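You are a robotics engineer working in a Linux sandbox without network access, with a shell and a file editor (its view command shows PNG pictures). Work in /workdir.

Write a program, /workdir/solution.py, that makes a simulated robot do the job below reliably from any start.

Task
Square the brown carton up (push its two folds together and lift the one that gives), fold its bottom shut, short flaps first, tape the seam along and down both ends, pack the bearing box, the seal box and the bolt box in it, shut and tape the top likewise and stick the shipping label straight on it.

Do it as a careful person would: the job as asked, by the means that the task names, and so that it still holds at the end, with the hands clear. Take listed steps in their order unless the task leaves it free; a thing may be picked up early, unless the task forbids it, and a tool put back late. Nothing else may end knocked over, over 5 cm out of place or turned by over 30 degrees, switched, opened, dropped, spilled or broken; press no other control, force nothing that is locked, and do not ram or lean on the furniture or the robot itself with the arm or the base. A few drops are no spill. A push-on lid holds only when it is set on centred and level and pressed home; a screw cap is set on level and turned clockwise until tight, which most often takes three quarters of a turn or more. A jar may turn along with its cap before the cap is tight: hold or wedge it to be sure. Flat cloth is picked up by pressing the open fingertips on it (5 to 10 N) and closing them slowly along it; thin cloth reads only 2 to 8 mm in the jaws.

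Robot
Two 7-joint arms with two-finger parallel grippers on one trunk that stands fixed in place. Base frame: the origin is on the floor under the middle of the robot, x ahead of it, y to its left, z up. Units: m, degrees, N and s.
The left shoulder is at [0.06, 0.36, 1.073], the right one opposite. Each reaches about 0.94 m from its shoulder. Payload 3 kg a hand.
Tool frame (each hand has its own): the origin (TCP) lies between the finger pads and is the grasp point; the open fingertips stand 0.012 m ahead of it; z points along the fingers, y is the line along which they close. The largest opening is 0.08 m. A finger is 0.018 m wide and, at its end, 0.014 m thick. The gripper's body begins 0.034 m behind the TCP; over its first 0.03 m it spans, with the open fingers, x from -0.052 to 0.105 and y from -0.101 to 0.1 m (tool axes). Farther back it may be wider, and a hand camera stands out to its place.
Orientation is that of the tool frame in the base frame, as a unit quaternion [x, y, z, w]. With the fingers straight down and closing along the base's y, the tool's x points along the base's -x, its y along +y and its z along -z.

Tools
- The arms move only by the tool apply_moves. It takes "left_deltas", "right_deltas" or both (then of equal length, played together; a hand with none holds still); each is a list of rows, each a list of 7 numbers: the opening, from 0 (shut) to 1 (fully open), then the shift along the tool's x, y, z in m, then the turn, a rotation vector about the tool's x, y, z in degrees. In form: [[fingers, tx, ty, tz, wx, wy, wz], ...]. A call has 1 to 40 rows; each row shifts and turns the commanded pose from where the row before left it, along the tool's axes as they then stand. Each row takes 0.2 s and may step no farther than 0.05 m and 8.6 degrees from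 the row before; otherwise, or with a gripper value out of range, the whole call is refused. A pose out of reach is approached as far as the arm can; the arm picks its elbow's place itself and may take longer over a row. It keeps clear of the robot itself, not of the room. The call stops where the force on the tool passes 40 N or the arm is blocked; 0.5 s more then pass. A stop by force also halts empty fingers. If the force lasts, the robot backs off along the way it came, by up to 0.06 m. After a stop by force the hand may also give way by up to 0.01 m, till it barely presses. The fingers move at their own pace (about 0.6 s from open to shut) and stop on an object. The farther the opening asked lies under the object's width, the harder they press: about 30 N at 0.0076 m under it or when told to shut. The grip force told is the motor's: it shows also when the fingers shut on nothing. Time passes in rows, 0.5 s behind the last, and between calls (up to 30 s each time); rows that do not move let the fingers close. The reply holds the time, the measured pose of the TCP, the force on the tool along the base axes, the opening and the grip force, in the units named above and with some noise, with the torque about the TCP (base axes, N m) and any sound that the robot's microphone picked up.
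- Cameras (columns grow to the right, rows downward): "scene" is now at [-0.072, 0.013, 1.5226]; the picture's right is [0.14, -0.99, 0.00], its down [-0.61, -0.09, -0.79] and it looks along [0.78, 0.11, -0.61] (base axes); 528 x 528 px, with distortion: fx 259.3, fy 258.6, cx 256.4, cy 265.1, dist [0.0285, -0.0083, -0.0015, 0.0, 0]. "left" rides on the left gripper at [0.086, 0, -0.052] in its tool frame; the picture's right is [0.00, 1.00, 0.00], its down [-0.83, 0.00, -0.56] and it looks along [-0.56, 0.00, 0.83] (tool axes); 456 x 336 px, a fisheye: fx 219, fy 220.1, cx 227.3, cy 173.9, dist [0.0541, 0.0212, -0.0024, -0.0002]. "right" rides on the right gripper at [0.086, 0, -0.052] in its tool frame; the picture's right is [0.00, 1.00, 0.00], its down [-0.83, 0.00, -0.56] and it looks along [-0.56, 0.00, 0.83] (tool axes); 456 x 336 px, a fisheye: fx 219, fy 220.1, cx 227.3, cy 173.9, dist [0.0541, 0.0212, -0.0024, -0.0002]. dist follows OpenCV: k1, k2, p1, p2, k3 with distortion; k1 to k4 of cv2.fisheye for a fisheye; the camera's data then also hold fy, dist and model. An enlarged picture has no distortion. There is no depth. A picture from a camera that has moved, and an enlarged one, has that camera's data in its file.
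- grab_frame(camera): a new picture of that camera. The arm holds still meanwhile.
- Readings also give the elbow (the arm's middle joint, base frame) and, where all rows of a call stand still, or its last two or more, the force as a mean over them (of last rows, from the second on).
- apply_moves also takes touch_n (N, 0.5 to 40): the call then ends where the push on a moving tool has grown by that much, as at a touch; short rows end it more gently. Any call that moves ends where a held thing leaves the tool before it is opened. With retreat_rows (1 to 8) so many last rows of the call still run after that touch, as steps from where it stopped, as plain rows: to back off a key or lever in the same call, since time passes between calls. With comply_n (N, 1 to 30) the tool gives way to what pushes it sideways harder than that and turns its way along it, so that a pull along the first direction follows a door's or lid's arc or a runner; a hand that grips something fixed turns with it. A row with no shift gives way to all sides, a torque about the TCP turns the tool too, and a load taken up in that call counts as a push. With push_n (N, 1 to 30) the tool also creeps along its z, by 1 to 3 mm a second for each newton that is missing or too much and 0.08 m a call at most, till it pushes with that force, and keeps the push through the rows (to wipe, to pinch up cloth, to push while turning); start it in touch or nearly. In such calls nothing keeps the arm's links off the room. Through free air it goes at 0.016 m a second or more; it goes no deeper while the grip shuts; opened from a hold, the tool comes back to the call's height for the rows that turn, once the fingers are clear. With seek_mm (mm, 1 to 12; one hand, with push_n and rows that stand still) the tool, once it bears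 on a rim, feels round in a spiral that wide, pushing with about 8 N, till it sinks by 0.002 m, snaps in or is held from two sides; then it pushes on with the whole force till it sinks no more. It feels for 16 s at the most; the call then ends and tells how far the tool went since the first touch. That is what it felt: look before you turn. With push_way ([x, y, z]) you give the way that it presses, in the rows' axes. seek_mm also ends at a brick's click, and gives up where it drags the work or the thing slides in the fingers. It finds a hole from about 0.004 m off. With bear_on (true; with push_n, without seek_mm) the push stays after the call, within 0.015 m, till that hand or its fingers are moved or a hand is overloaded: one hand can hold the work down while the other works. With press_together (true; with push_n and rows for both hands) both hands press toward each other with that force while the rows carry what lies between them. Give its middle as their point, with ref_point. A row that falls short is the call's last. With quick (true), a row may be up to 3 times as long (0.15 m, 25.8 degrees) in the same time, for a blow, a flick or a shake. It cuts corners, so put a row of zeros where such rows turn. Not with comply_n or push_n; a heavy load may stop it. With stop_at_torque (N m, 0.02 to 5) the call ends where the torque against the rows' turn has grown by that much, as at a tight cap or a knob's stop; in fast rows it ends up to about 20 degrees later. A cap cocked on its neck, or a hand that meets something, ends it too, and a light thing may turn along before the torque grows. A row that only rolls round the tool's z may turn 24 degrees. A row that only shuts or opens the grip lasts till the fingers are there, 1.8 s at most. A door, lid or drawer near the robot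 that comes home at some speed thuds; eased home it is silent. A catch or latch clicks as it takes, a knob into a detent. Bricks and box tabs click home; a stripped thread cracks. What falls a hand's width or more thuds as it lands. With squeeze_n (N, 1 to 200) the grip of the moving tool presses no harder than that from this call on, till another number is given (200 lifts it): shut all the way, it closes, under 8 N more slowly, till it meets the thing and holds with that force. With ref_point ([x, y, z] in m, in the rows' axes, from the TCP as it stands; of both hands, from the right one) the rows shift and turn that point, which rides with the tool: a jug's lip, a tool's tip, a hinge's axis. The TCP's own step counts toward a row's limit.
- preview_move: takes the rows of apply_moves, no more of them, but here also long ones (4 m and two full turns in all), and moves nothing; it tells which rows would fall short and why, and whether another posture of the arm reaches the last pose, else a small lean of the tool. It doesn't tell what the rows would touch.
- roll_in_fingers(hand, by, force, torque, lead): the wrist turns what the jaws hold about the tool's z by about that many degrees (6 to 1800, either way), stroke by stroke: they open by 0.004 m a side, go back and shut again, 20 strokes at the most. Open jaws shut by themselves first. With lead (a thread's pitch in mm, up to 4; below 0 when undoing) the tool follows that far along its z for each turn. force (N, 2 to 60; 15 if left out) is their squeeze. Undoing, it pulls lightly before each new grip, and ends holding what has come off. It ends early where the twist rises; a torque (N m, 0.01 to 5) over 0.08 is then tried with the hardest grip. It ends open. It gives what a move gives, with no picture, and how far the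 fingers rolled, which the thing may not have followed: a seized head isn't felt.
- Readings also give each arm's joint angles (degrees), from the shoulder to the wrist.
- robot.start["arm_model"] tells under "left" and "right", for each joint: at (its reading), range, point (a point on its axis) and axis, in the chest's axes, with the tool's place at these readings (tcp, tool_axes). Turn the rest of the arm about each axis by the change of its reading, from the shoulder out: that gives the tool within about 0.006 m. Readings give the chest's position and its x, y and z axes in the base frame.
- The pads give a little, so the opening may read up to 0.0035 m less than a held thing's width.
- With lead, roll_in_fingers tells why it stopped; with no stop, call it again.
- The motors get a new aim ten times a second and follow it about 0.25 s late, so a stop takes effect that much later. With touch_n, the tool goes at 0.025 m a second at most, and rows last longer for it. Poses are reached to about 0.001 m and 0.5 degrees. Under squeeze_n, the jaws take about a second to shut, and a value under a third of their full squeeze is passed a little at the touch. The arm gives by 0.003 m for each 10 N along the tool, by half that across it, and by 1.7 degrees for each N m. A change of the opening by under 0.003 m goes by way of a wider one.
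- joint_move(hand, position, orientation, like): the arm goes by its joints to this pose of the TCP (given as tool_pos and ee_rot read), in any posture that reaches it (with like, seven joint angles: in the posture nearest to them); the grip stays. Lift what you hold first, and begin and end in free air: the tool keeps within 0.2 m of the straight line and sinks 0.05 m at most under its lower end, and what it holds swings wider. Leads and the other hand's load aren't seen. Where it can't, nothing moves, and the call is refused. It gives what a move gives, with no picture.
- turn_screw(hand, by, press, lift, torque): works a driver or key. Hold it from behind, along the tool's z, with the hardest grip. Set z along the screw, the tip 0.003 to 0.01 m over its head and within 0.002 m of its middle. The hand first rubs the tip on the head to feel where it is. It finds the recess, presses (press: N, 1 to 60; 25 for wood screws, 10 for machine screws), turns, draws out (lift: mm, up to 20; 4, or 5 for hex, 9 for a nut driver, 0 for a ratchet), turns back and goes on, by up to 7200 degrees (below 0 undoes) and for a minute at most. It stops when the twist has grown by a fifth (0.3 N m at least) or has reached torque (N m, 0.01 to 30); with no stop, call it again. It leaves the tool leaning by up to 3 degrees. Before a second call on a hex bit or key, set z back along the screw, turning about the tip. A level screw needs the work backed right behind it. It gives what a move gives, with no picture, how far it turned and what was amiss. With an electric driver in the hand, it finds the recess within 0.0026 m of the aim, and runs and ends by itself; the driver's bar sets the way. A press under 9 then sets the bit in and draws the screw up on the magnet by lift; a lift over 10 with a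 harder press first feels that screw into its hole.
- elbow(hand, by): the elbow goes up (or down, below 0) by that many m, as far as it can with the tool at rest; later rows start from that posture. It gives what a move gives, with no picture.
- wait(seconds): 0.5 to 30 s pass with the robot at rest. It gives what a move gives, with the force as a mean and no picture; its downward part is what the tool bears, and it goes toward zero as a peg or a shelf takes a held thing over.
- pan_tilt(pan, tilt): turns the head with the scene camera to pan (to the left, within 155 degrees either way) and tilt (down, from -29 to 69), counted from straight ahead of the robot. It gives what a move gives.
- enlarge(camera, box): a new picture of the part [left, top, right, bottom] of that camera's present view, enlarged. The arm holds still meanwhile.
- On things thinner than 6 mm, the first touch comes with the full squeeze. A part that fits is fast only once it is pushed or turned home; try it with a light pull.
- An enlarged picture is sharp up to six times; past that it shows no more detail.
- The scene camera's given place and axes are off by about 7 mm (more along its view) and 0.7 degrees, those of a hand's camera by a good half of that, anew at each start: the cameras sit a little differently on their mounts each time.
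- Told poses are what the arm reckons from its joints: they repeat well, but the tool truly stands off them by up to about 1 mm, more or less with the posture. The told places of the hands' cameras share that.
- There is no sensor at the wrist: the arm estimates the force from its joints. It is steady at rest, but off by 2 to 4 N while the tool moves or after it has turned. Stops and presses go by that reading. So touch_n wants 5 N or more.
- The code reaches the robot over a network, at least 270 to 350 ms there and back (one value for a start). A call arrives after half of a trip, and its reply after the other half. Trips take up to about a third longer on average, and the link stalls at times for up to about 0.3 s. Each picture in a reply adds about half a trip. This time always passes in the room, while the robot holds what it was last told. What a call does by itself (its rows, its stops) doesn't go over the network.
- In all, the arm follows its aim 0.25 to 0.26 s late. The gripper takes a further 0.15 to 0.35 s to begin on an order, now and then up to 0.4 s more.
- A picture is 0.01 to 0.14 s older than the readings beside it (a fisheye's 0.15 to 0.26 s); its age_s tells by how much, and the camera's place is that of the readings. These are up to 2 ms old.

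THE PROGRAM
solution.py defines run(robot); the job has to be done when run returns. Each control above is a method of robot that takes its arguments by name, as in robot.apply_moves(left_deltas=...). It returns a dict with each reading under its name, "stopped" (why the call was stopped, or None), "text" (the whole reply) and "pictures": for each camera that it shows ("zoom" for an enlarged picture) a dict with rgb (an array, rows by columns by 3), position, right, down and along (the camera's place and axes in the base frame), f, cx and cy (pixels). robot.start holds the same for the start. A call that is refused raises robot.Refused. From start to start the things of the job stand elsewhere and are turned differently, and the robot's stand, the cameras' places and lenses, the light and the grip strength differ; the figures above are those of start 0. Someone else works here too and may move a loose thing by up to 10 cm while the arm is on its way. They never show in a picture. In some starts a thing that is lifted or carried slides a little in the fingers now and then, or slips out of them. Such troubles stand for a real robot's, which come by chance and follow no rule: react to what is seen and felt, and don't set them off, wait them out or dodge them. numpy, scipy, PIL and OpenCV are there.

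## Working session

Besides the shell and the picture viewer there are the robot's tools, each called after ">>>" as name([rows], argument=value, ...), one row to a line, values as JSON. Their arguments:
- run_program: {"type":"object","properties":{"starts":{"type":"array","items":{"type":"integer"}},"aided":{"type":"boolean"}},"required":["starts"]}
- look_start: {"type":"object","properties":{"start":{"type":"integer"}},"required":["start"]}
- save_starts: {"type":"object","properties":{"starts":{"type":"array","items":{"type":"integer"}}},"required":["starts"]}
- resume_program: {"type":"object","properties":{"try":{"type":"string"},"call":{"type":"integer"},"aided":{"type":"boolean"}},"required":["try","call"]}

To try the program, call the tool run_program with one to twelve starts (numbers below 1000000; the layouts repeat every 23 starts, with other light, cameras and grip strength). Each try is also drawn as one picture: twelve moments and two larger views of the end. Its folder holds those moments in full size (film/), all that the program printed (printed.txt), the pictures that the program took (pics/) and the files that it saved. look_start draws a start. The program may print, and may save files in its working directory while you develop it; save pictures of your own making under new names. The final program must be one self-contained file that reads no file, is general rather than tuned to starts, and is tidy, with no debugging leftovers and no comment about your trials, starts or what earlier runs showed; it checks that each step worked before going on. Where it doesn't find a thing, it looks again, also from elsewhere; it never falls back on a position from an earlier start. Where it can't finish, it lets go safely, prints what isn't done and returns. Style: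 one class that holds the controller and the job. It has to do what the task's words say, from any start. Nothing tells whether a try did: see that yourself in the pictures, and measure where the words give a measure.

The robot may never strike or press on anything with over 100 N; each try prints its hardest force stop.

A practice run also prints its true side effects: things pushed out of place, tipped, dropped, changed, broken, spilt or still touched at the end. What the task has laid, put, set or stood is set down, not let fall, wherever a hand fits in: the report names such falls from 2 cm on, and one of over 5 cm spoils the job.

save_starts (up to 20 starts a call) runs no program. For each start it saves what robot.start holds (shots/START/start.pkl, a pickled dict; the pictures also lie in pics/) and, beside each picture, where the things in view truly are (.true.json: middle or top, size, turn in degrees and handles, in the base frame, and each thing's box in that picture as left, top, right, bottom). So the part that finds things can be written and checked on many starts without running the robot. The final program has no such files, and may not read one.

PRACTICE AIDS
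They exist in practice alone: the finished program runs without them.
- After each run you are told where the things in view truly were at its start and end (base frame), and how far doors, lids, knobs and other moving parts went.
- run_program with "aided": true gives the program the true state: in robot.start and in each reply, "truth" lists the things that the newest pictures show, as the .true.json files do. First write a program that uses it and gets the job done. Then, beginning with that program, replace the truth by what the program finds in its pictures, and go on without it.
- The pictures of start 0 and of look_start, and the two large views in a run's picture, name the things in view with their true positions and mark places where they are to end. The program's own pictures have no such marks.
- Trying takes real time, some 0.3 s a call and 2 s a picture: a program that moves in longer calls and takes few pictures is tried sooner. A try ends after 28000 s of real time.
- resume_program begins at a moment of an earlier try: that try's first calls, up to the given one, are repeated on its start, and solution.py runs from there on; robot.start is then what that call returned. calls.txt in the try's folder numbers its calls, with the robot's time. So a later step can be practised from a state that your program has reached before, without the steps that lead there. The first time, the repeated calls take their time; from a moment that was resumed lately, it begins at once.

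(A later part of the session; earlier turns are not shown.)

```bash
cd /workdir; cat src/h_pack.py; sed -n '/pack/,$p' runs/067_start52/log.txt | cut -c1-260 | head -70
```

```text
    # ------------------------------------------------------------------------ packing

    def obstacles(self, but=None):
        """The feeder with its label, the loose boxes and the carton, as solids."""
        centre, bearing = self.label
        return [*feeder_shape(*centre[:2], bearing), *label_shape(*centre[:2], bearing), *self.carton_shape(),
                *[block(*box) for name, box in self.boxes.items() if name != but]]

    def placings(self, name):
        """Poses that put a box on the pile, tilted so that the hand fits between the spread flaps."""
        length, width, height = BOXES[name]
        top, across, _ = self.carton_axes()
        pile_height = sum(size[2] for other, size in BOXES.items() if other not in self.boxes)
        pile = at_height(top + across * PILE_OFFSET, TABLE + BOARD + pile_height)
        for tilt, offset in itertools.product((26, 16, 8), (0.12, 0, -0.12, -0.24)):
            grip = vec(offset * length, 0, min(height + 0.001, 0.028))
            place = (pile + rotation(Z, self.bearing) @ grip, leaning(across, -tilt))
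            room = clearance(swept(place, width, (0, 0.02, 0.05)), self.carton_shape()[:6])
            if room > -0.003:
                yield room, grip, tilt, place

    def packing_way(self, name, centre, placings, spare=0.0):
        """For a box at `centre`, the best posture, grasp, way and placing pose that the arm can follow, if any."""
        _, bearing, (length, width, _) = self.boxes[name]
        obstacles, options = self.obstacles(but=name), []
        turns = range(0, 360, 90 if length == width else 180)
        for (inside, grip, tilt, place), turn in itertools.product(placings, turns):
            azimuth = (bearing + turn + 60) % 360 - 60
            grasp = (at_height(centre, TABLE) + rotation(Z, azimuth) @ grip, leaning(heading(azimuth), -tilt))
            if self.stretch("left", grasp) < FULL_STRETCH - 2 * spare:
                room = clearance(swept(grasp, width + 0.02, (0, 0.04, 0.08)), obstacles)
                if room > 0.004 + spare:
                    merit = min(room, inside, 0.012) - abs(grip[0]) * 0.3 - abs(azimuth - 90) * 2e-5
                    options.append((merit, self.carrying_way(grasp, place, azimuth, tilt)))
        for _, (grasp, *carry, place) in sorted(options, key=lambda option: -option[0])[:3 if spare else 8]:
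            posture, margin = self.plan("left", [carry[0], grasp, *carry, place], obstacles)
            if margin > 5 + 1000 * spare:
                return posture, grasp, carry, place
        return None

    def carrying_way(self, grasp, place, azimuth, tilt):
        """From a grasp over the flaps to the placing pose, turning the way that the wrist can."""
        start, goal = (at_height(pose[0], self.rim + 0.135) for pose in (grasp, place))
        over = [(start + (goal - start) * k, leaning(heading(azimuth + (self.bearing - azimuth) * k), -tilt))
                for k in np.linspace(0, 1, 5)]
        return [grasp, *over, place]

    def drag_route(self, name, placings):
        """The posture and the poses for the first leg of the shortest drag that takes a box to where it can be gripped.

        The search goes over a grid of places and a few stances of the hand; each change of stance begins a leg.
        """
        def place(cell):
            return centre + vec(*cell, 0) * 0.015

        @lru_cache(None)
        def pressing(cell, stance):
            (azimuth, sign), point = stance, at_height(place(cell), TABLE + size[2])
            free = clearance([block(point, bearing, size)], obstacles) > 0.006
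            if cell != (0, 0) and not (free and point[0] > NEAREST_PLACE and 0 < point[1] < LEFT_LIMIT - 0.05):
                return None
            poses = (fingertips(point, leaning(heading(azimuth), sign * lean), sign * HALF_FINGER)
                     for lean in range(1, 60 if sign < 0 else 30, 2))
            near = itertools.islice((pose for pose in poses if self.stretch("left", pose) < FULL_STRETCH - 0.001), 0, 18, 3)
            return next((pose for pose in near if clearance(hand_blocks(pose, 0.02), obstacles) > 0), None)

        def onward(cell, stance):
            steps = [(math.hypot(x, y), ((cell[0] + x, cell[1] + y), stance))
                     for x, y in itertools.product((-1, 0, 1), repeat=2)] if stance else []
            turns = [(12 + abs(other[0]) / 20, (cell, other)) for other in DRAGGING_STANCES]
            return [(cost, stop) for cost, stop in steps + turns if stop not in cramped and pressing(*stop)]

        @lru_cache(None)
        def grippable(cell):
            return cell != (0, 0) and self.packing_way(name, place(cell), placings, spare=0.004)

        (centre, bearing, size), obstacles, cramped = self.boxes[name], self.obstacles(but=name), set()
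        while route := shortest_route(((0, 0), None), onward, lambda cell, _: grippable(cell)):
            tight = {stop for stop in route if self.plan("left", [pressing(*stop)], obstacles)[1] < 2}
            if not tight:
                leg = [pressing(*stop) for stop in itertools.takewhile(lambda stop: stop[1] == route[0][1], route)]
                return self.plan("left", [lifted(leg[0], HOVER), *leg, lifted(leg[-1], HOVER)], obstacles)[0], leg
            cramped |= tight
        return None

    def drag_box(self, name, posture, way):
        self.swing_to("left", lifted(way[0], HOVER), posture)
        self.move(left=shifted(way[0], Z * 0.06), jaws=0.25)
        self.confirm(name, "left", [block(*self.boxes[name])])
        self.move(left=shifted(way[0], Z * 0.012))
        self.move(left=[shifted(pose, -Z * 0.002) for pose in way], step=0.005)
        self.move(left=shifted(way[-1], Z * 0.01), step=0.004)
        self.move(left=lifted(way[-1], HOVER))

    def pack_box(self, name):
        """Put a box on the pile in the middle of the carton.

        A box that cannot be gripped where it is gets dragged, or pushed out from under a flap by the carton itself.
        """
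        def put_back():
            self.move(left=[lifted(self.aim["left"], carry[0][0][2]), *carry[2::-1], shifted(grasp, Z * 0.02)])
            self.move(left=grasp, step=0.005)

        for _ in range(5):
            if "right" in self.parked:
                self.turn_to(90, PACKING_SPOT)
                self.stand_aside()
            self.find_boxes(list(BOXES)[list(BOXES).index(name):])
            placings = list(self.placings(name))
            if way := self.packing_way(name, self.boxes[name][0], placings):
                break
            if route := self.drag_route(name, placings):
                self.drag_box(name, *route)
            else:
                self.turn_to(90, PACKING_SPOT + Y * 0.07)
        else:
            raise RuntimeError(f"the {name} cannot be gripped")
        posture, grasp, carry, place = way
        _, width, height = BOXES[name]
        self.swing_to("left", carry[0], posture)
        self.move(left=shifted(grasp, Z * 0.07), jaws=min(1.0, (width + 0.02) / SPAN))
        self.confirm(name, "left", [block(*self.boxes[name])])
        self.move(left=grasp, step=0.01)
        if not height - 0.005 < self.grip("left", 0.0) < width + 0.005:
            raise RuntimeError(f"the {name} is not in the hand")
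        self.carried = ("left", put_back)
        self.move(left=shifted(grasp, Z * 0.02), step=0.01)
        self.move(left=carry)
        self.confirm("carton", "scene", self.carton_shape())
        self.move(left=shifted(place, Z * 0.04), step=0.015)
        self.move(left=lifted(place, grasp[0][2] + BOARD - 0.004), step=0.003, touch_n=8)
        self.grip("left", (self.opening("left") + 0.013) / SPAN)
        self.carried = None
        self.move(left=carry[-1], step=0.02)
== 8 packing the bearing box t=606.3
  stand_aside:838      t611 | r [ 562 -372 1093] e[-0.8 -0.3 -0.3] F[ 0  4 -1] o80 w87.5[-38.3,-38.3,-36.7,-36.1]
  overlook:967         jm left [14 26 -8 82  5 84  5]
    SEE 30 label [789 387   5] a1.00 err [ 2. -1. -0.] cpu 0.1
    SEE 31 bearing box [672 321 116] a0.80 err [ 1. -2.  1.] cpu 0.2
    SEE 32 seal box [789 245 147] a0.90 err [1. 0. 0.] cpu 0.2
    SEE 33 bolt box [917 191  77] a0.93 err [-0.  1.  1.] cpu 0.1
    plan left [ -54   22   61  123  -60   36 -105] margin 13 cpu 0.2
  pack_box:1609        jm left [ -55   23   62  123  -61   37 -105]
  pack_box:1610        t622 | l [672 320 835] e[-0.  -1.1 -0.3] F[-3  1  0] o76 w87.5[-38.3,-38.3,-36.7,-36.1]
    CONF! 34 bearing box [0. 0.] a0.00
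SETBACK RuntimeError('the bearing box has moved') {'left': [-41, 39, 45, 119, -87, 34, -85], 'right': [-11, -7, 7, 123, 9, 68, -116]}
  withdraw:848         t624 | r [ 562 -371 1093] e[-0.1  0.4 -0.1] F[0 3 0] o80 w87.5[-38.3,-38.3,-36.7,-36.1]
  withdraw:849         t625 | r [ 564 -374 1133] e[ 0.1 -0.1  0.1] F[ 1  1 -1] o80 w87.5[-38.3,-38.3,-36.7,-36.1]
  withdraw:848         t627 | l [672 321 835] e[-0.  -0.4  0. ] F[-5  0 -1] o80 w87.5[-38.3,-38.3,-36.7,-36.1]
  withdraw:849         t628 | l [665 318 873] e[ 0.   0.7 -0.1] F[-4  0 -1] o80 w87.5[-38.3,-38.3,-36.7,-36.1]
  park:825             t630 | l [ 665  318 1013] e[ 0.4  0.4 -0.1] F[-4  2 -2] o80 w87.5[-38.3,-38.3,-36.7,-36.1]
    SEE 35 carton [648 -53  91  88 -36 -36 -36 -34] a0.95 err [ 1.  1.  1. -2.  2.  2.  1.  2.] cpu 1.4
  stand_aside:838      t642 | r [ 562 -372 1093] e[-0.3 -0.1 -0.2] F[0 4 0] o80 w87.5[-38.3,-38.3,-36.7,-36.1]
  overlook:967         jm left [ 5 26  3 82  0 84  8]
    SEE 36 label [788 387   5] a0.98 err [ 1. -1.  0.] cpu 0.1
    SEE 37 bearing box [705 379 118] a0.85 err [ 1. -2.  1.] cpu 0.2
    SEE 38 seal box [788 245 147] a0.90 err [0. 0. 0.] cpu 0.2
    SEE 39 bolt box [917 192  78] a0.91 err [-0.  2.  2.] cpu 0.1
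    plan left [ -49   24   51  118  -56   34 -112] margin 13 cpu 0.2
  pack_box:1609        jm left [ -48   23   49  118  -55   33 -112]
  pack_box:1610        t653 | l [704 378 834] e[-0.1 -0.7 -0.6] F[-2  1 -1] o76 w87.5[-38.3,-38.3,-36.7,-36.1]
    CONF! 40 bearing box [-5.  1.] a0.25
SETBACK RuntimeError('the bearing box has moved') {'left': [-36, 38, 34, 114, -80, 28, -93], 'right': [-11, -7, 7, 123, 9, 67, -116]}
  withdraw:848         t655 | r [ 563 -372 1093] e[ 0.5 -0.2 -0.2] F[ 0  3 -1] o80 w87.5[-38.3,-38.3,-36.7,-36.1]
  withdraw:849         t656 | r [ 564 -375 1133] e[ 0.3 -0.7 -0.3] F[ 2  3 -1] o80 w87.5[-38.3,-38.3,-36.7,-36.1]
  withdraw:848         t658 | l [704 378 835] e[-0.4 -0.2 -0.2] F[-5  2 -2] o80 w87.5[-38.3,-38.3,-36.7,-36.1]
  withdraw:849         t659 | l [696 375 873] e[-0.3  0.1  0. ] F[-3  2  0] o80 w87.5[-38.3,-38.3,-36.7,-36.1]
  park:825             t661 | l [ 696  375 1013] e[-0.7  0.3 -0.4] F[-3  2 -1] o80 w87.5[-38.3,-38.3,-36.7,-36.1]
    SEE 41 carton [648 -53  90  88 -36 -37 -36 -35] a0.94 err [ 1.  1.  0. -2.  2.  2.  1.  1.] cpu 1.1
  stand_aside:838      t671 | r [ 562 -372 1093] e[-0.2 -0.4 -0.4] F[ 2  2 -2] o80 w87.5[-38.3,-38.3,-36.7,-36.1]
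  overlook:967         jm left [ 5 26  4 82  0 84  8]
    SEE 42 label [789 387   5] a0.97 err [ 2. -1. -0.] cpu 0.1
    SEE 43 bearing box [705 379 118] a0.74 err [ 1. -2.  1.] cpu 0.2
    SEE 44 seal box [789 245 147] a0.90 err [1. 0. 0.] cpu 0.2
    SEE 45 bolt box [917 192  78] a0.93 err [-0.  2.  2.] cpu 0.1
    plan left [ -50   24   51  118  -57   34 -112] margin 13 cpu 0.2
  pack_box:1609        jm left [ -48   23   49  118  -55   33 -113]
  pack_box:1610        t682 | l [704 379 835] e[-0.6 -0.2  0.2] F[-3 -1 -3] o76 w87.5[-38.3,-38.3,-36.7,-36.1]
      TEXT ['stopped in row 5 (left hand): the force on the tool passed its limit at 53 N (the readings are from after the stop); the commanded pose is now the measured one']
  pack_box:1612        t684 | l [705 379 822] e[0. 0. 0.] F[-6  3  4] o76 w87.5[-38.3,-38.3,-36.7,-36.1]
SETBACK RuntimeError('stopped in row 5 (left hand): the force on the tool passed its limit at 53 N (the readings are from after the stop); the commanded pose is now the measured one') {'left': [-35, 40, 32, 113, -84, 24, -88], 'right': [-11, -7, 7, 123, 9, 68,
  withdraw:848         t685 | r [ 562 -372 1093] e[0.1 0.  0. ] F[2 3 0] o80 w87.5[-38.3,-38.3,-36.7,-36.1]
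  withdraw:849         t687 | r [ 563 -375 1133] e[-0.1 -0.1 -0.1] F[ 2  3 -2] o80 w87.5[-38.3,-38.3,-36.7,-36.1]
  withdraw:848         t688 | l [706 379 822] e[ 0.1 -0.3  0.4] F[-3  1  0] o80 w87.5[-38.3,-38.3,-36.7,-36.1]
  withdraw:849         t690 | l [697 376 860] e[-0.  -0.3 -0.1] F[-4  1  0] o80 w87.5[-38.3,-38.3,-36.7,-36.1]
  park:825             t692 | l [ 698  375 1013] e[ 0.5 -1.2 -0.4] F[-4  1 -2] o80 w87.5[-38.3,-38.3,-36.7,-36.1]
    SEE 46 carton [647 -54  90  88 -36 -37 -36 -35] a0.93 err [ 1.  0.  0. -2.  2.  2.  1.  1.] cpu 1.3
  stand_aside:838      t702 | r [ 563 -372 1093] e[ 0.3  0.  -0.3] F[1 4 0] o80 w87.5[-38.3,-38.3,-36.7,-36.1]
  overlook:967         jm left [ 4 26  4 82  0 84  8]
    SEE 47 label [789 387   5] a0.97 err [ 2. -1.  0.] cpu 0.1
    SEE 48 bearing box [705 379 119] a0.85 err [ 1. -2.  2.] cpu 0.1
    SEE 49 seal box [788 245 148] a0.90 err [0. 0. 1.] cpu 0.1
    SEE 50 bolt box [917 191  77] a0.91 err [-0.  1.  1.] cpu 0.1
    plan left [ -49   23   51  118  -56   34 -112] margin 13 cpu 0.4
  pack_box:1609        jm left [ -47   22   48  118  -55   33 -113]
  pack_box:1610        t714 | l [704 378 836] e[-0.1 -1.2  0.6] F[-4  0  0] o76 w87.5[-38.3,-38.3,-36.7,-36.1]
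      TEXT ['stopped in row 5 (left hand): the force on the tool passed its limit at 50 N (the readings are from after the stop); the commanded pose is now the measured one']
  pack_box:1612        t716 | l [706 380 822] e[0. 0. 0.] F[-4  2  4] o76 w87.5[-38.3,-38.3,-36.7,-36.1]
SETBACK RuntimeError('stopped in row 5 (left hand): the force on the tool passed its limit at 50 N (the readings are from after the stop); the commanded pose is now the measured one') {'left': [-34, 40, 31, 113, -84, 23, -88], 'right': [-11, -7, 7, 123, 9, 67,
  withdraw:848         t718 | r [ 562 -372 1093] e[-1.  -1.1 -0.1] F[ 2  2 -1] o80 w87.5[-38.3,-38.3,-36.7,-36.1]
  withdraw:849         t720 | r [ 563 -374 1133] e[-0.7 -1.1  0.3] F[ 1  2 -1] o80 w87.5[-38.3,-38.3,-36.7,-36.1]
  withdraw:848         t721 | l [705 380 822] e[-0.4 -0.3  0.4] F[-4  1 -1] o80 w87.5[-38.3,-38.3,-36.7,-36.1]
  withdraw:849         t723 | l [696 376 860] e[-0.8 -0.4  0. ] F[-3  1 -1] o80 w87.5[-38.3,-38.3,-36.7,-36.1]
  park:825             t725 | l [ 698  375 1013] e[ 1.2 -0.9 -0.4] F[-4  2 -2] o80 w87.5[-38.3,-38.3,-36.7,-36.1]
```

```bash
cd /workdir; cat src/e_see.py
```

```text
    # ------------------------------------------------------------------------ seeing

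    def screens(self, camera):
        """The parts of the arms that may hide something from a camera."""
        solids = []
        for hand in HANDS:
            point, axes = self.measured(hand)
            parts = hand_blocks((point, axes), self.opening(hand))
            wrist, elbow = point - axes[:, 2] * WRIST, np.array(self.state[hand + "_elbow"])
            solids += parts[-4:] if hand == camera else [*parts, beam(wrist, elbow, 0.09)]
        return [(middle, axes, half + 0.003) for middle, axes, half in solids]

    def view(self, camera, target=at_height(WORK_SPOT, RIM_UPRIGHT)):
        """A new picture, sorted by colours: of a hand's camera, or of the head's round a target."""
        if camera in HANDS:
            picture = self.call("grab_frame", camera=camera)["pictures"][camera]
            rows, columns = np.indices(picture["rgb"].shape[:2])
            aside, down = columns - picture["cx"], rows - picture["cy"]
            field = (np.hypot(aside, down) < 245) & (down < 158 - 0.0012 * aside ** 2)
        else:
            column, row = np.clip(project(self.head, target), 90, 437).astype(int).tolist()
            box = [column - 90, row - 90, column + 90, row + 90]
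            picture = self.call("enlarge", camera=camera, box=box)["pictures"]["zoom"]
            field = np.ones(picture["rgb"].shape[:2])
        view = dict(optics(picture, picture["dist"] if camera in HANDS else PLAIN_LENS),
                    rgb=np.float32(picture["rgb"]), field=np.float32(field), screens=self.screens(camera))
        if camera not in self.greys:
            self.greys[camera] = bench_grey(view)
        return dict(remounted(view, self.mounts[camera]), **colour_layers(view, self.greys[camera]))

    def calibrate(self):
        """Measure how the cameras sit on their mounts, from many views of the flat carton."""
        def scene(x, y, bearing, *errors):
            mounts = dict(zip(CAMERAS, np.reshape(errors, (3, 6))))
            return [remounted(view, mounts[camera]) for camera, view in views], lying_shape(x, y, bearing, 2)

        self.call("pan_tilt", pan=-5, tilt=44)
        self.park()
        self.head = optics(self.call("grab_frame", camera="scene")["pictures"]["scene"], PLAIN_LENS)
        views = [(camera, self.view(camera)) for camera in CAMERAS]
        for left, right, height in ((65, -165, 1.0), (110, -110, 0.94), (165, -65, 1.0)):
            self.move(*[(at_height(WORK_SPOT + heading(azimuth) * 0.16, height), leaning(heading(azimuth), 5))
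                        for azimuth in (left, right)])
            views += [(hand, self.view(hand)) for hand in HANDS]
        spread = np.repeat([0.003, 0.007, 0.003, 0.007, 0.007, 0.012], 3)
        place = search_lying([view for camera, view in views if camera in HANDS], 2)
        values, agreement = fit_outline(scene, "carton", (*place, *np.zeros(18)),
                                        (0.02, 0.02, 5, *spread), (0.02, 0.012, 0.008, 0.005, 0.003, 0.003), 0.012)
        if agreement < GOOD_FIT:
            raise RuntimeError("the views of the carton do not agree")
        self.mounts = dict(zip(CAMERAS, values[3:].reshape(3, 6)))

    def find(self, name, hands, make_out):
        """Make a thing out from where the hands are or, failing that, from places round about."""
        home = {hand: self.aim[hand] for hand in hands}
        for shift in (None, vec(-0.07, 0, 0.03), vec(0.1, 0, -0.02), vec(0, 0.08, -0.02), vec(0, -0.08, -0.02)):
            if shift is not None:
                self.move(**{hand: self.in_reach(hand, shifted(pose, shift)) for hand, pose in home.items()})
            self.views = [self.view(hand) for hand in hands]
            values, agreement = make_out(self.views)
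            if shift is not None:
                self.move(**home)
            if agreement > FAIR_FIT:
                return values
        raise RuntimeError(f"the {name} is not to be seen")

    def confirm(self, name, camera, solids):
        """Glance at a thing before touching it, unless it has been doubted and then seen again at this place."""
        def scene(x, y):
            return views, [(middle + (x, y, 0), axes, half) for middle, axes, half in solids]

        if np.linalg.norm(solids[0][0] - self.doubted) < 0.005:
            return
        views = [self.view(camera, np.mean([middle for middle, _, _ in solids], axis=0))]
        shift, agreement = fit_outline(scene, name, (0, 0), (0.01, 0.01), (0.008, 0.005, 0.004), 0.005)
        if agreement < 0.45 or np.linalg.norm(shift) > 0.01:
            self.doubted = solids[0][0]
            raise RuntimeError(f"the {name} has moved")

    def carton_shape(self):
        if self.lying:
            return lying_shape(*self.centre[:2], self.bearing, self.shear)
        return standing_shape(self.rim, *self.centre[:2], self.bearing, self.shear, *self.folds)

    def find_lying_carton(self):
        self.park()
        x, y, self.bearing, self.shear = self.find("carton", HANDS, lambda views: make_out_lying(views, self.shear))
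        self.centre = vec(x, y, 0)

    def find_carton(self, hands=HANDS):
        """Find the standing carton and its flaps, unless the hands have stayed parked since the last time."""
        self.park(*hands)
        if not self.sighted:
            x, y, self.bearing, self.shear, *folds = self.find(
                "carton", hands, lambda views: make_out_standing(views, self.rim, self.folds))
            self.centre, self.folds, self.sighted = vec(x, y, 0), np.array(folds), True

    def overlook(self, hand):
        """Take a hand's camera over its side of the bench."""
        pose = (vec(0.70, 0.27 if hand == "left" else -0.36, TABLE + 0.32), leaning(-X, -12))
        self.swing_to(hand, pose, self.plan(hand, [pose])[0])

    def find_gun(self):
        """The tape gun's x, y and bearing, and whether it is overturned."""
        self.overlook("right")
        return self.find("tape gun", ["right"], make_out_gun)

    def find_label(self):
        self.overlook("left")
        x, y, bearing = self.find("label", ["left"], make_out_label)
        self.label = (vec(x, y, LABEL_HEIGHT), bearing)

    def find_boxes(self, names):
        """Find the feeder by its label, and some boxes."""
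        self.find_label()
        feeder, self.boxes = feeder_shape(*self.label[0][:2], self.label[1]), {}
        for name in names:
            x, y, bearing = self.find(name, ["left"], lambda views: make_out_box(hidden_by(feeder, views), name))
            self.boxes[name] = (vec(x, y, 0), bearing, BOXES[name])

    def gun_in_hand(self):
        """The held gun's grasp point and axes in the tool's frame, from the head's view of its handle."""
        def in_tool(x, z, pitch):
            return vec(x, 0, z), rotation(Y, pitch) @ GUN_IN_TOOL

        def scene(*values):
            grasp, sides = in_tool(*values)
            return views, gun_shape(point + axes @ grasp, axes @ sides)[:1]

        point, axes = self.measured("right")
        views = [self.view("scene", point)]
        values, agreement = fit_outline(scene, "tape gun", np.zeros(3), (0.005, 0.005, 8), spacing=0.003)
        if agreement < FAIR_FIT:
            raise RuntimeError("the tape gun does not sit in the hand")
        return in_tool(*values)

    def label_in_hand(self):
        """Where the label that hangs over the carton is pinched, and its axes there, in the tool's frame."""
        def in_tool(along, aside, twist):
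            point, axes = self.label_hold
            return point + axes @ vec(along, aside, 0), axes @ rotation(Z, twist)

        def make_out(views):
            def scene(along, aside, twist, droop):
                pinch, sides = in_tool(along, aside, twist)
                (middle, sides, half), hanging = hanging_shape(point + axes @ pinch, axes @ sides, droop)
                return hidden_by([(middle, sides, half + 0.012)], views), [hanging]

            return fit_outline(scene, "not carton", (0, 0, 0, 10), (0.005, 0.005, 8, 5), spacing=0.003)

        point, axes = self.measured("left")
        return in_tool(*self.find("held label", ["right"], make_out)[:3])

    # ------------------------------------------------------------------------ checks

    def is_square(self):
        self.find_lying_carton()
        return abs(self.shear - 90) < 3.5

    def stands(self, rim):
        """Whether the carton has been stood with its rim at this height, and is seen so."""
        if self.lying or self.rim != rim:
            return False
        self.find_carton()
        return True

    def stands_at(self, bearing, spot, slack):
        self.find_carton()
        return abs(self.bearing - bearing) < 5 * slack and np.linalg.norm(self.centre - spot) < 0.012 * slack

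    def has_folds(self, flaps, least, most):
        self.find_carton()
        return all(least < fold < most for fold in self.folds[flaps])

    def is_packed(self, name):
        """Whether a box's colour shows through the carton's opening."""
        self.find_carton()
        top, across, along = self.carton_axes()
        grid = np.stack(np.meshgrid(*[np.linspace(-0.48, 0.48, 60)] * 2), -1)
        opening = top + grid @ [along * LENGTH, across * WIDTH]
        return any(np.mean(sample(view[name], project(view, opening)) > 0.8) > 0.004 for view in self.views)

    def is_taped(self):
        """Whether tape shows on both sides of the seam and down both ends."""
        if not self.has_folds(LONG, 60, 130):
            return False
        top, across, along = self.carton_axes()
        end = along * (LENGTH / 2 + BOARD)
        seam = (top + Z * BOARD - end * 0.9, top + Z * BOARD + end * 0.9)
        first, last = [(top + side - Z * 0.008, top + side - Z * 0.03) for side in (-end, end)]
        if not (shows_tape(self.views[0], seam, across) and shows_tape(self.views[0], last, across)):
            return False
        self.move(right=shifted(self.aim["right"], vec(0.09, 0, -0.15)))
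        return shows_tape(self.view("right"), first, across)

    def is_labelled(self):
        """Whether the label lies flat and straight on the carton."""
        self.find_carton()
        end, bearing = self.label_spot()
        x, y, height = end - heading(bearing) * LABEL_LENGTH / 2
        values, agreement = fit_outline(lambda *values: (self.views, label_shape(*values)), "label",
                                        (x, y, bearing, height), (0.01, 0.01, 8, 0.003), spacing=0.004)
        return agreement > FAIR_FIT and abs(values[2] - bearing) < 10
```

```bash
cd /workdir; cat src/a_head.py src/b_arm.py
```

```text
"""Set up, tape, pack, shut and label a carton with a two-armed robot.

Lengths are in metres and angles in degrees, in the robot's base frame.  A pose is a pair of
a position and a matrix whose columns are the tool's axes.  The carton's `bearing` is the
direction across its seam: 0 when the seam runs from left to right, 90 when it runs ahead.
"""
import contextlib
import heapq
import itertools
import math
from functools import lru_cache, partial

import cv2
import numpy as np
from scipy.ndimage import binary_fill_holes
from scipy.spatial.transform import Rotation

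X, Y, Z = np.eye(3)
HANDS = ("left", "right")
CAMERAS = (*HANDS, "scene")
ATTEMPTS = 7

# The bench: its height, how far left the arms and how near a box may go, and where the carton is worked on.
TABLE = 0.74
BENCH_DEPTH, BENCH_SPAN = (0.5, 1.02), (-0.6, 0.6)
LEFT_LIMIT, NEAREST_PLACE = 0.50, 0.59
FULL_STRETCH = 0.712
WORK_SPOT = np.array([0.66, -0.06, 0.0])
PACKING_SPOT = np.array([0.648, -0.052, 0.0])
GUN_SPOT = np.array([0.72, -0.36, 0.0])
TAPING_BEARING, SLIDING_PITCH = 60.0, 12.0

# The carton, measured between its folds, and the height of its upper long flaps' hinges.
LENGTH, WIDTH, HEIGHT, FLAP, BOARD = 0.21, 0.15, 0.101, 0.075, 0.0036
SHORT_FLAP_DROP, SLOT = 0.004, 0.003
RIM_BOTTOM_UP, RIM_UPRIGHT = 0.9165, 0.8435
CREASE_TIME = 12.0

# What is packed, from the bottom of the pile up: length, width and height.
BOXES = {"bearing box": (0.056, 0.056, 0.024), "seal box": (0.052, 0.052, 0.020), "bolt box": (0.085, 0.045, 0.034)}
PILE_OFFSET, HOVER = 0.008, 0.95

# How the hand may stand on a box to drag it: the azimuth of its camera, and whether it leans toward it or away.
DRAGGING_STANCES = ((-35, -1), (-15, -1), (0, -1), (15, -1), (50, -1), (90, -1), (50, 1), (90, 1), (130, 1))

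# The label and its feeder, in axes at the label's middle: x from its free end to the feeder's back.
LABEL_LENGTH, LABEL_WIDTH, LABEL_HEIGHT = 0.114, 0.076, 0.815
STRIP, PINCH_DEPTH, LABEL_OFFSET = LABEL_LENGTH / 3, 0.015, 0.035
FEEDER_OFFSET, FEEDER_SIZE = 0.026, (0.118, 0.120, 0.075)

# The hand: fingertip ahead of the tool point, wrist behind it, half a finger's width, its thickness, the full opening.
TIP, WRIST, HALF_FINGER, PAD, SPAN = 0.012, 0.207, 0.009, 0.014, 0.08

# The forearm as balls: how far each lies back from the wrist's joint, and aside along that joint's axis.
FOREARM_BALLS, FOREARM_RADIUS = ((0, 0), (0, 0.045), (0, 0.09), (0.07, 0.07), (0.14, 0.05), (0.2, 0)), 0.056

# The tape gun, in axes at its grasp point: x to its nose, z up as it lies on the table.
ROLLER, ROLLER_RADIUS = np.array([0.175, -0.033, 0.0]), 0.012
HANDLE, HANDLE_SIZE = np.array([-0.0545, 0.0, 0.0]), np.array([0.127, 0.021, 0.028])
HUB, HUB_RADIUS, HANDLE_HEIGHT = np.array([0.07, 0.026, 0.023]), 0.0367, 0.769
BUTT, BUTT_TO_NOSE, HANGING, LIGHT_GRIP = np.array([-0.1, 0.0, 0.0]), 0.29, 1.065, 15
GUN_IN_TOOL = Rotation.from_euler("y", 173, degrees=True).as_matrix()
FIRST_WALL_LEAN, LAST_WALL_LEAN = 57, -80

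# Seeing: the mesh of a search, and the shares of an outline that make a good and a usable fit.
CELL, GOOD_FIT, FAIR_FIT = 0.003, 0.78, 0.6

# A lens without distortion, written as a fisheye: the series of the tangent.
PLAIN_LENS = (1 / 3, 2 / 15, 17 / 315, 62 / 2835)

# The carton's flaps: the near and the far long one, then the short ones.
LONG, SHORT = slice(0, 2), slice(2, 4)

# Arm postures that keep the joints off their stops and the arms apart through each step.
POSTURES = {
    "park": ((10, 0, 10, 115, 0, 65, -45), (10, 15, 10, 95, 0, 70, -85)),
    "flat": ((8, 16, 13, 93, -4, 72, -67), (-5, 10, 15, 101, -3, 70, -78)),
    "tip": ((60, 7, -40, 118, 80, 35, -143), (91, 26, -93, 122, 91, 65, -151)),
    "short": ((13, 13, 3, 103, 45, 61, -6), (10, 10, -8, 105, 40, 68, -12)),
    "slide": (None, (10, 10, 15, 102, 0, 70, -100)),
    "long": ((-7, 28, 40, 81, -18, 77, -81), (81, 26, -87, 112, 60, 68, -94)),
    "turn": ((28, 50, -36, 64, 66, 100, -139), (62, -7, -51, 140, 77, 19, -118)),
    "spread": ((21, 26, 7, 97, 13, 51, -71), (10, 22, 10, 105, 4, 49, -70)),
}


# ---------------------------------------------------------------------------- geometry

def vec(*values):
    return np.array(values, float)


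def unit(vector):
    return vector / np.linalg.norm(vector)


def sin(degrees):
    return math.sin(math.radians(degrees))


def cos(degrees):
    return math.cos(math.radians(degrees))


def heading(degrees):
    return vec(cos(degrees), sin(degrees), 0)


def rotation(axis, degrees):
    return Rotation.from_rotvec(unit(axis) * math.radians(degrees)).as_matrix()


def wrap(degrees, period=360.0):
    return (degrees + period / 2) % period - period / 2


def at_height(point, height):
    return vec(point[0], point[1], height)


def shifted(pose, shift):
    return pose[0] + shift, pose[1]


def lifted(pose, height):
    return at_height(pose[0], height), pose[1]


def leaning(side, lean=0.0, up=Z):
    """Tool axes with the fingers against `up`, the camera toward `side` and the wrist leaning there."""
    z = -(side * sin(lean) + up * cos(lean))
    x = side * cos(lean) - up * sin(lean)
    return np.column_stack([x, np.cross(z, x), z])


def fingertips(point, axes, offset=0.0):
    """The pose that has the fingers' end faces on `point`, `offset` along tool x from their middle."""
    return point - axes @ vec(offset, 0, TIP), axes


def steps_between(start, goal, step, turn):
    angle = math.degrees(Rotation.from_matrix(start[1].T @ goal[1]).magnitude())
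    return max(1, math.ceil(max(np.linalg.norm(goal[0] - start[0]) / step, angle / turn) - 1e-6))


def interpolate(start, goal, count):
    twist = Rotation.from_matrix(start[1].T @ goal[1]).as_rotvec()
    return [(start[0] + (goal[0] - start[0]) * k, start[1] @ Rotation.from_rotvec(twist * k).as_matrix())
            for k in np.arange(1, count + 1) / count]


def densify(way, step=0.03, turn=8.0):
    path = way[:1]
    for start, goal in zip(way, way[1:]):
        path += interpolate(start, goal, steps_between(start, goal, step, turn))
    return path


def flap_axes(outward, fold, up=Z):
    """The direction from a flap's hinge to its edge, and its outer normal; it stands at fold 0."""
    return up * cos(fold) - outward * sin(fold), outward * cos(fold) + up * sin(fold)


def on_flap_edge(hinge, outward, fold, lean, press):
    """The fingers' end faces bearing down on a flap's edge, which pins the carton to the table."""
    along, normal = flap_axes(outward, fold)
    return fingertips(hinge + along * (FLAP - press) + normal * BOARD, leaning(outward, lean))


def on_flap_face(hinge, outward, fold, radius, axes, gap=0.0):
    """The shut fingertips against a flap's outer face, `radius` from its hinge."""
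    along, normal = flap_axes(outward, fold)
    reach = HALF_FINGER * abs(axes[:, 0] @ normal) + PAD * abs(axes[:, 1] @ normal)
    return fingertips(hinge + along * radius + normal * (BOARD + gap + reach), axes)


def clamp(centre, across, half, pitch):
    """Both hands on opposite walls, `half` from the centre, the wrists pitched toward the robot."""
    up = Z * cos(pitch) + np.cross(Z, across) * sin(pitch)
    return [fingertips(centre + side * half, leaning(side, 45, up), -HALF_FINGER) for side in (across, -across)]


def fold_pinch(middle, bearing, angle, press=None):
    """Both hands on the two outer folds of the carton while it is opened to `angle`.

    It rests on its lowest fold.  At first only the left fold is lifted, then the hands level out.
    """
    level = math.degrees(math.atan2(LENGTH * sin(angle), WIDTH + LENGTH * cos(angle)))
    roll = level * np.interp(angle, [12, 45], [0, 1])
    if press is None:
        press = np.interp(angle, [9, 25, 45], [0.012, 0.007, 0.003])
    side = heading(bearing + 90)
    left = (side * cos(angle - roll) + Z * sin(angle - roll)) * LENGTH
    right = (Z * sin(roll) - side * cos(roll)) * WIDTH
    lowest = at_height(middle - (left + right) / 2, TABLE + BOARD + np.interp(angle, [12, 45], [0, 0.004]))
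    outside = unit(left - right) * (BOARD * sin(angle / 2) - 0.0005 - press)
    contact = vec(-HALF_FINGER, 0, np.interp(angle, [5, 30], [0.0045, 0]))
    poses = []
    for fold, axes in ((left + outside, leaning(side, np.interp(angle, [40, 110], [0, 25]))),
                       (right - outside, leaning(-side, np.interp(angle, [60, 110], [0, 10])))):
        point = lowest + fold - axes @ contact
        poses.append((at_height(point, max(point[2], TABLE + TIP + 0.001)), axes))
    return poses


def block(centre, bearing, size):
    """An upright solid standing on the table: its middle, its axes and its half sizes."""
    return at_height(centre, TABLE + size[2] / 2), rotation(Z, bearing), np.array(size) / 2


def beam(start, end, radius):
    """A square solid round the line between two points."""
    along = unit(end - start)
    aside = unit(np.cross(along, Y))
    return ((start + end) / 2, np.column_stack([along, aside, np.cross(along, aside)]),
            vec(np.linalg.norm(end - start) / 2 + radius / 2, radius, radius))


def hand_blocks(pose, opening):
    """The solids of a hand: body, rear boss, camera, its bracket, the wrist and the fingers."""
    parts = [((0, 0, -0.067), (0.019, 0.1, 0.033)), ((-0.04, 0, -0.064), (0.012, 0.017, 0.018)),
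             ((0.091, 0, -0.0675), (0.017, 0.012, 0.0165)), ((0.05, 0, -0.085), (0.03, 0.012, 0.012)),
             ((0, 0, -0.135), (0.044, 0.044, 0.03))]
    for side in (1, -1):
        parts += [((0, side * (opening + PAD) / 2, -0.004), (HALF_FINGER, PAD / 2, 0.016)),
                  ((0, side * (opening / 2 + 0.011), -0.027), (HALF_FINGER, 0.011, 0.007))]
    return [(pose[0] + pose[1] @ middle, pose[1], np.array(half)) for middle, half in parts]


def swept(pose, opening, lifts):
    """The solids of a hand at several heights above a pose."""
    return [solid for lift in lifts for solid in hand_blocks(shifted(pose, Z * lift), opening)]


def clearance(solids, obstacles):
    """The least gap between two sets of solids, by separating axes; below zero where they overlap."""
    least = math.inf
    for (middle, axes, half), (other, other_axes, other_half) in itertools.product(solids, obstacles):
        if np.linalg.norm(other - middle) - np.linalg.norm(half) - np.linalg.norm(other_half) > min(least, 0.03):
            continue
        ways = np.vstack([axes.T, other_axes.T, np.cross(axes.T[:, None], other_axes.T).reshape(9, 3)])
        lengths = np.linalg.norm(ways, axis=1)
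        ways = ways[lengths > 0.01] / lengths[lengths > 0.01, None]
        least = min(least, np.max(np.abs(ways @ (other - middle)) - np.abs(ways @ axes) @ half
                                  - np.abs(ways @ other_axes) @ other_half))
    return least


def shortest_route(start, onward, is_goal):
    """The cheapest chain of stops from a start to a goal; onward(*stop) lists the next ones with their costs."""
    queue, reached = [(0.0, [start])], set()
    while queue:
        cost, route = heapq.heappop(queue)
        if route[-1] not in reached:
            reached.add(route[-1])
            if is_goal(*route[-1]):
                return route[1:]
            for extra, stop in onward(*route[-1]):
                heapq.heappush(queue, (cost + extra, [*route, stop]))
    return None


# ---------------------------------------------------------------------------- arm kinematics

def arm_places(model, joints):
    """Tool position, tool axes, joint points and joint axes (chest frame) for many postures."""
    count = len(joints)
    turn, shift = np.tile(np.eye(3), (count, 1, 1)), np.zeros((count, 3))
    points, axes = np.empty((count, 7, 3)), np.empty((count, 7, 3))
    for i, (point, axis) in enumerate(zip(np.array(model["point"]), np.array(model["axis"]))):
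        points[:, i], axes[:, i] = turn @ point + shift, turn @ axis
        step = Rotation.from_rotvec(np.outer(np.radians(joints[:, i] - model["at"][i]), unit(axis))).as_matrix()
        shift = shift + np.einsum("nij,nj->ni", turn, point - step @ point)
        turn = turn @ step
    return turn @ np.array(model["tcp"]) + shift, turn @ np.array(model["tool_axes"]).T, points, axes


def follow(model, joints, pose, rounds):
    """Take many postures to a pose by least joint motion, as the robot does with its rows."""
    low, high = np.array(model["range"]).T
    for remaining in range(rounds, -1, -1):
        tool, tool_axes, points, axes = arm_places(model, joints)
        twist = Rotation.from_matrix(pose[1] @ tool_axes.transpose(0, 2, 1)).as_rotvec()
        error = np.hstack([pose[0] - tool, 0.3 * twist])
        miss = np.linalg.norm(error, axis=1)
        if not remaining:
            return joints, miss
        error *= np.minimum(1, 0.15 / np.maximum(miss, 1e-9))[:, None]
        jacobian = np.concatenate([np.cross(axes, tool[:, None] - points), 0.3 * axes], axis=2)
        pull = np.linalg.solve(jacobian.transpose(0, 2, 1) @ jacobian + 2e-4 * np.eye(6), error[..., None])
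        joints = np.clip(joints + np.degrees((jacobian @ pull)[..., 0]), low, high)


def best_posture(model, path, present, solids, least_bend):
    """The posture from which an arm best follows a path (chest frame), and its margin in degrees.

    A wrist that must stay bent by `least_bend` cannot flip over on the way.
    """
    low, high = np.array(model["range"]).T
    seeds = np.random.default_rng(0).uniform(np.maximum(low, [-100, -40, -120, 60, -150, -20, -200]),
                                             np.minimum(high, [100, 90, 120, 150, 150, 140, 110]), (200, 7))
    joints, miss = follow(model, seeds, path[0], 30)
    joints = joints[miss < 0.0005]
    if not len(joints):
        return None, -math.inf
    first = joints = joints[np.unique(np.round(joints / 12), axis=0, return_index=True)[1]]
    outward = np.sign(model["point"][0][1])

    def room(postures):
        _, _, points, axes = arm_places(model, postures)
        elbow = points[:, 3]
        forearm = [points[:, 5] + axes[:, 4] * back - axes[:, 5] * aside * outward for back, aside in FOREARM_BALLS]
        gaps = [np.linalg.norm(np.maximum(np.abs((ball - middle) @ sides) - half, 0), axis=1) - FOREARM_RADIUS
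                for ball in forearm for middle, sides, half in solids]
        return np.minimum.reduce([np.minimum(postures - low, high - postures).min(axis=1), 2 * (postures[:, 3] - 33),
                                  postures[:, 5] - least_bend,
                                  700 * (LEFT_LIMIT - points[:, 3:, 1].max(axis=1)), *[1000 * gap for gap in gaps],
                                  400 * (outward * elbow[:, 1] - 0.08), 400 * (elbow[:, 2] + 0.08)])

    margin = np.full(len(first), 25.0)
    for share in np.linspace(0.2, 0.8, 4):
        margin = np.minimum(margin, room(present + (first - present) * share) + 10)
    for pose in path:
        before = joints
        joints, miss = follow(model, joints, pose, 3)
        margin = np.minimum.reduce([margin, room(joints), 30 - 15000 * miss, 55 - np.abs(joints - before).max(axis=1)])
    best = np.argmax(margin - 0.01 * np.linalg.norm(first - present, axis=1))
    return first[best], margin[best]
```

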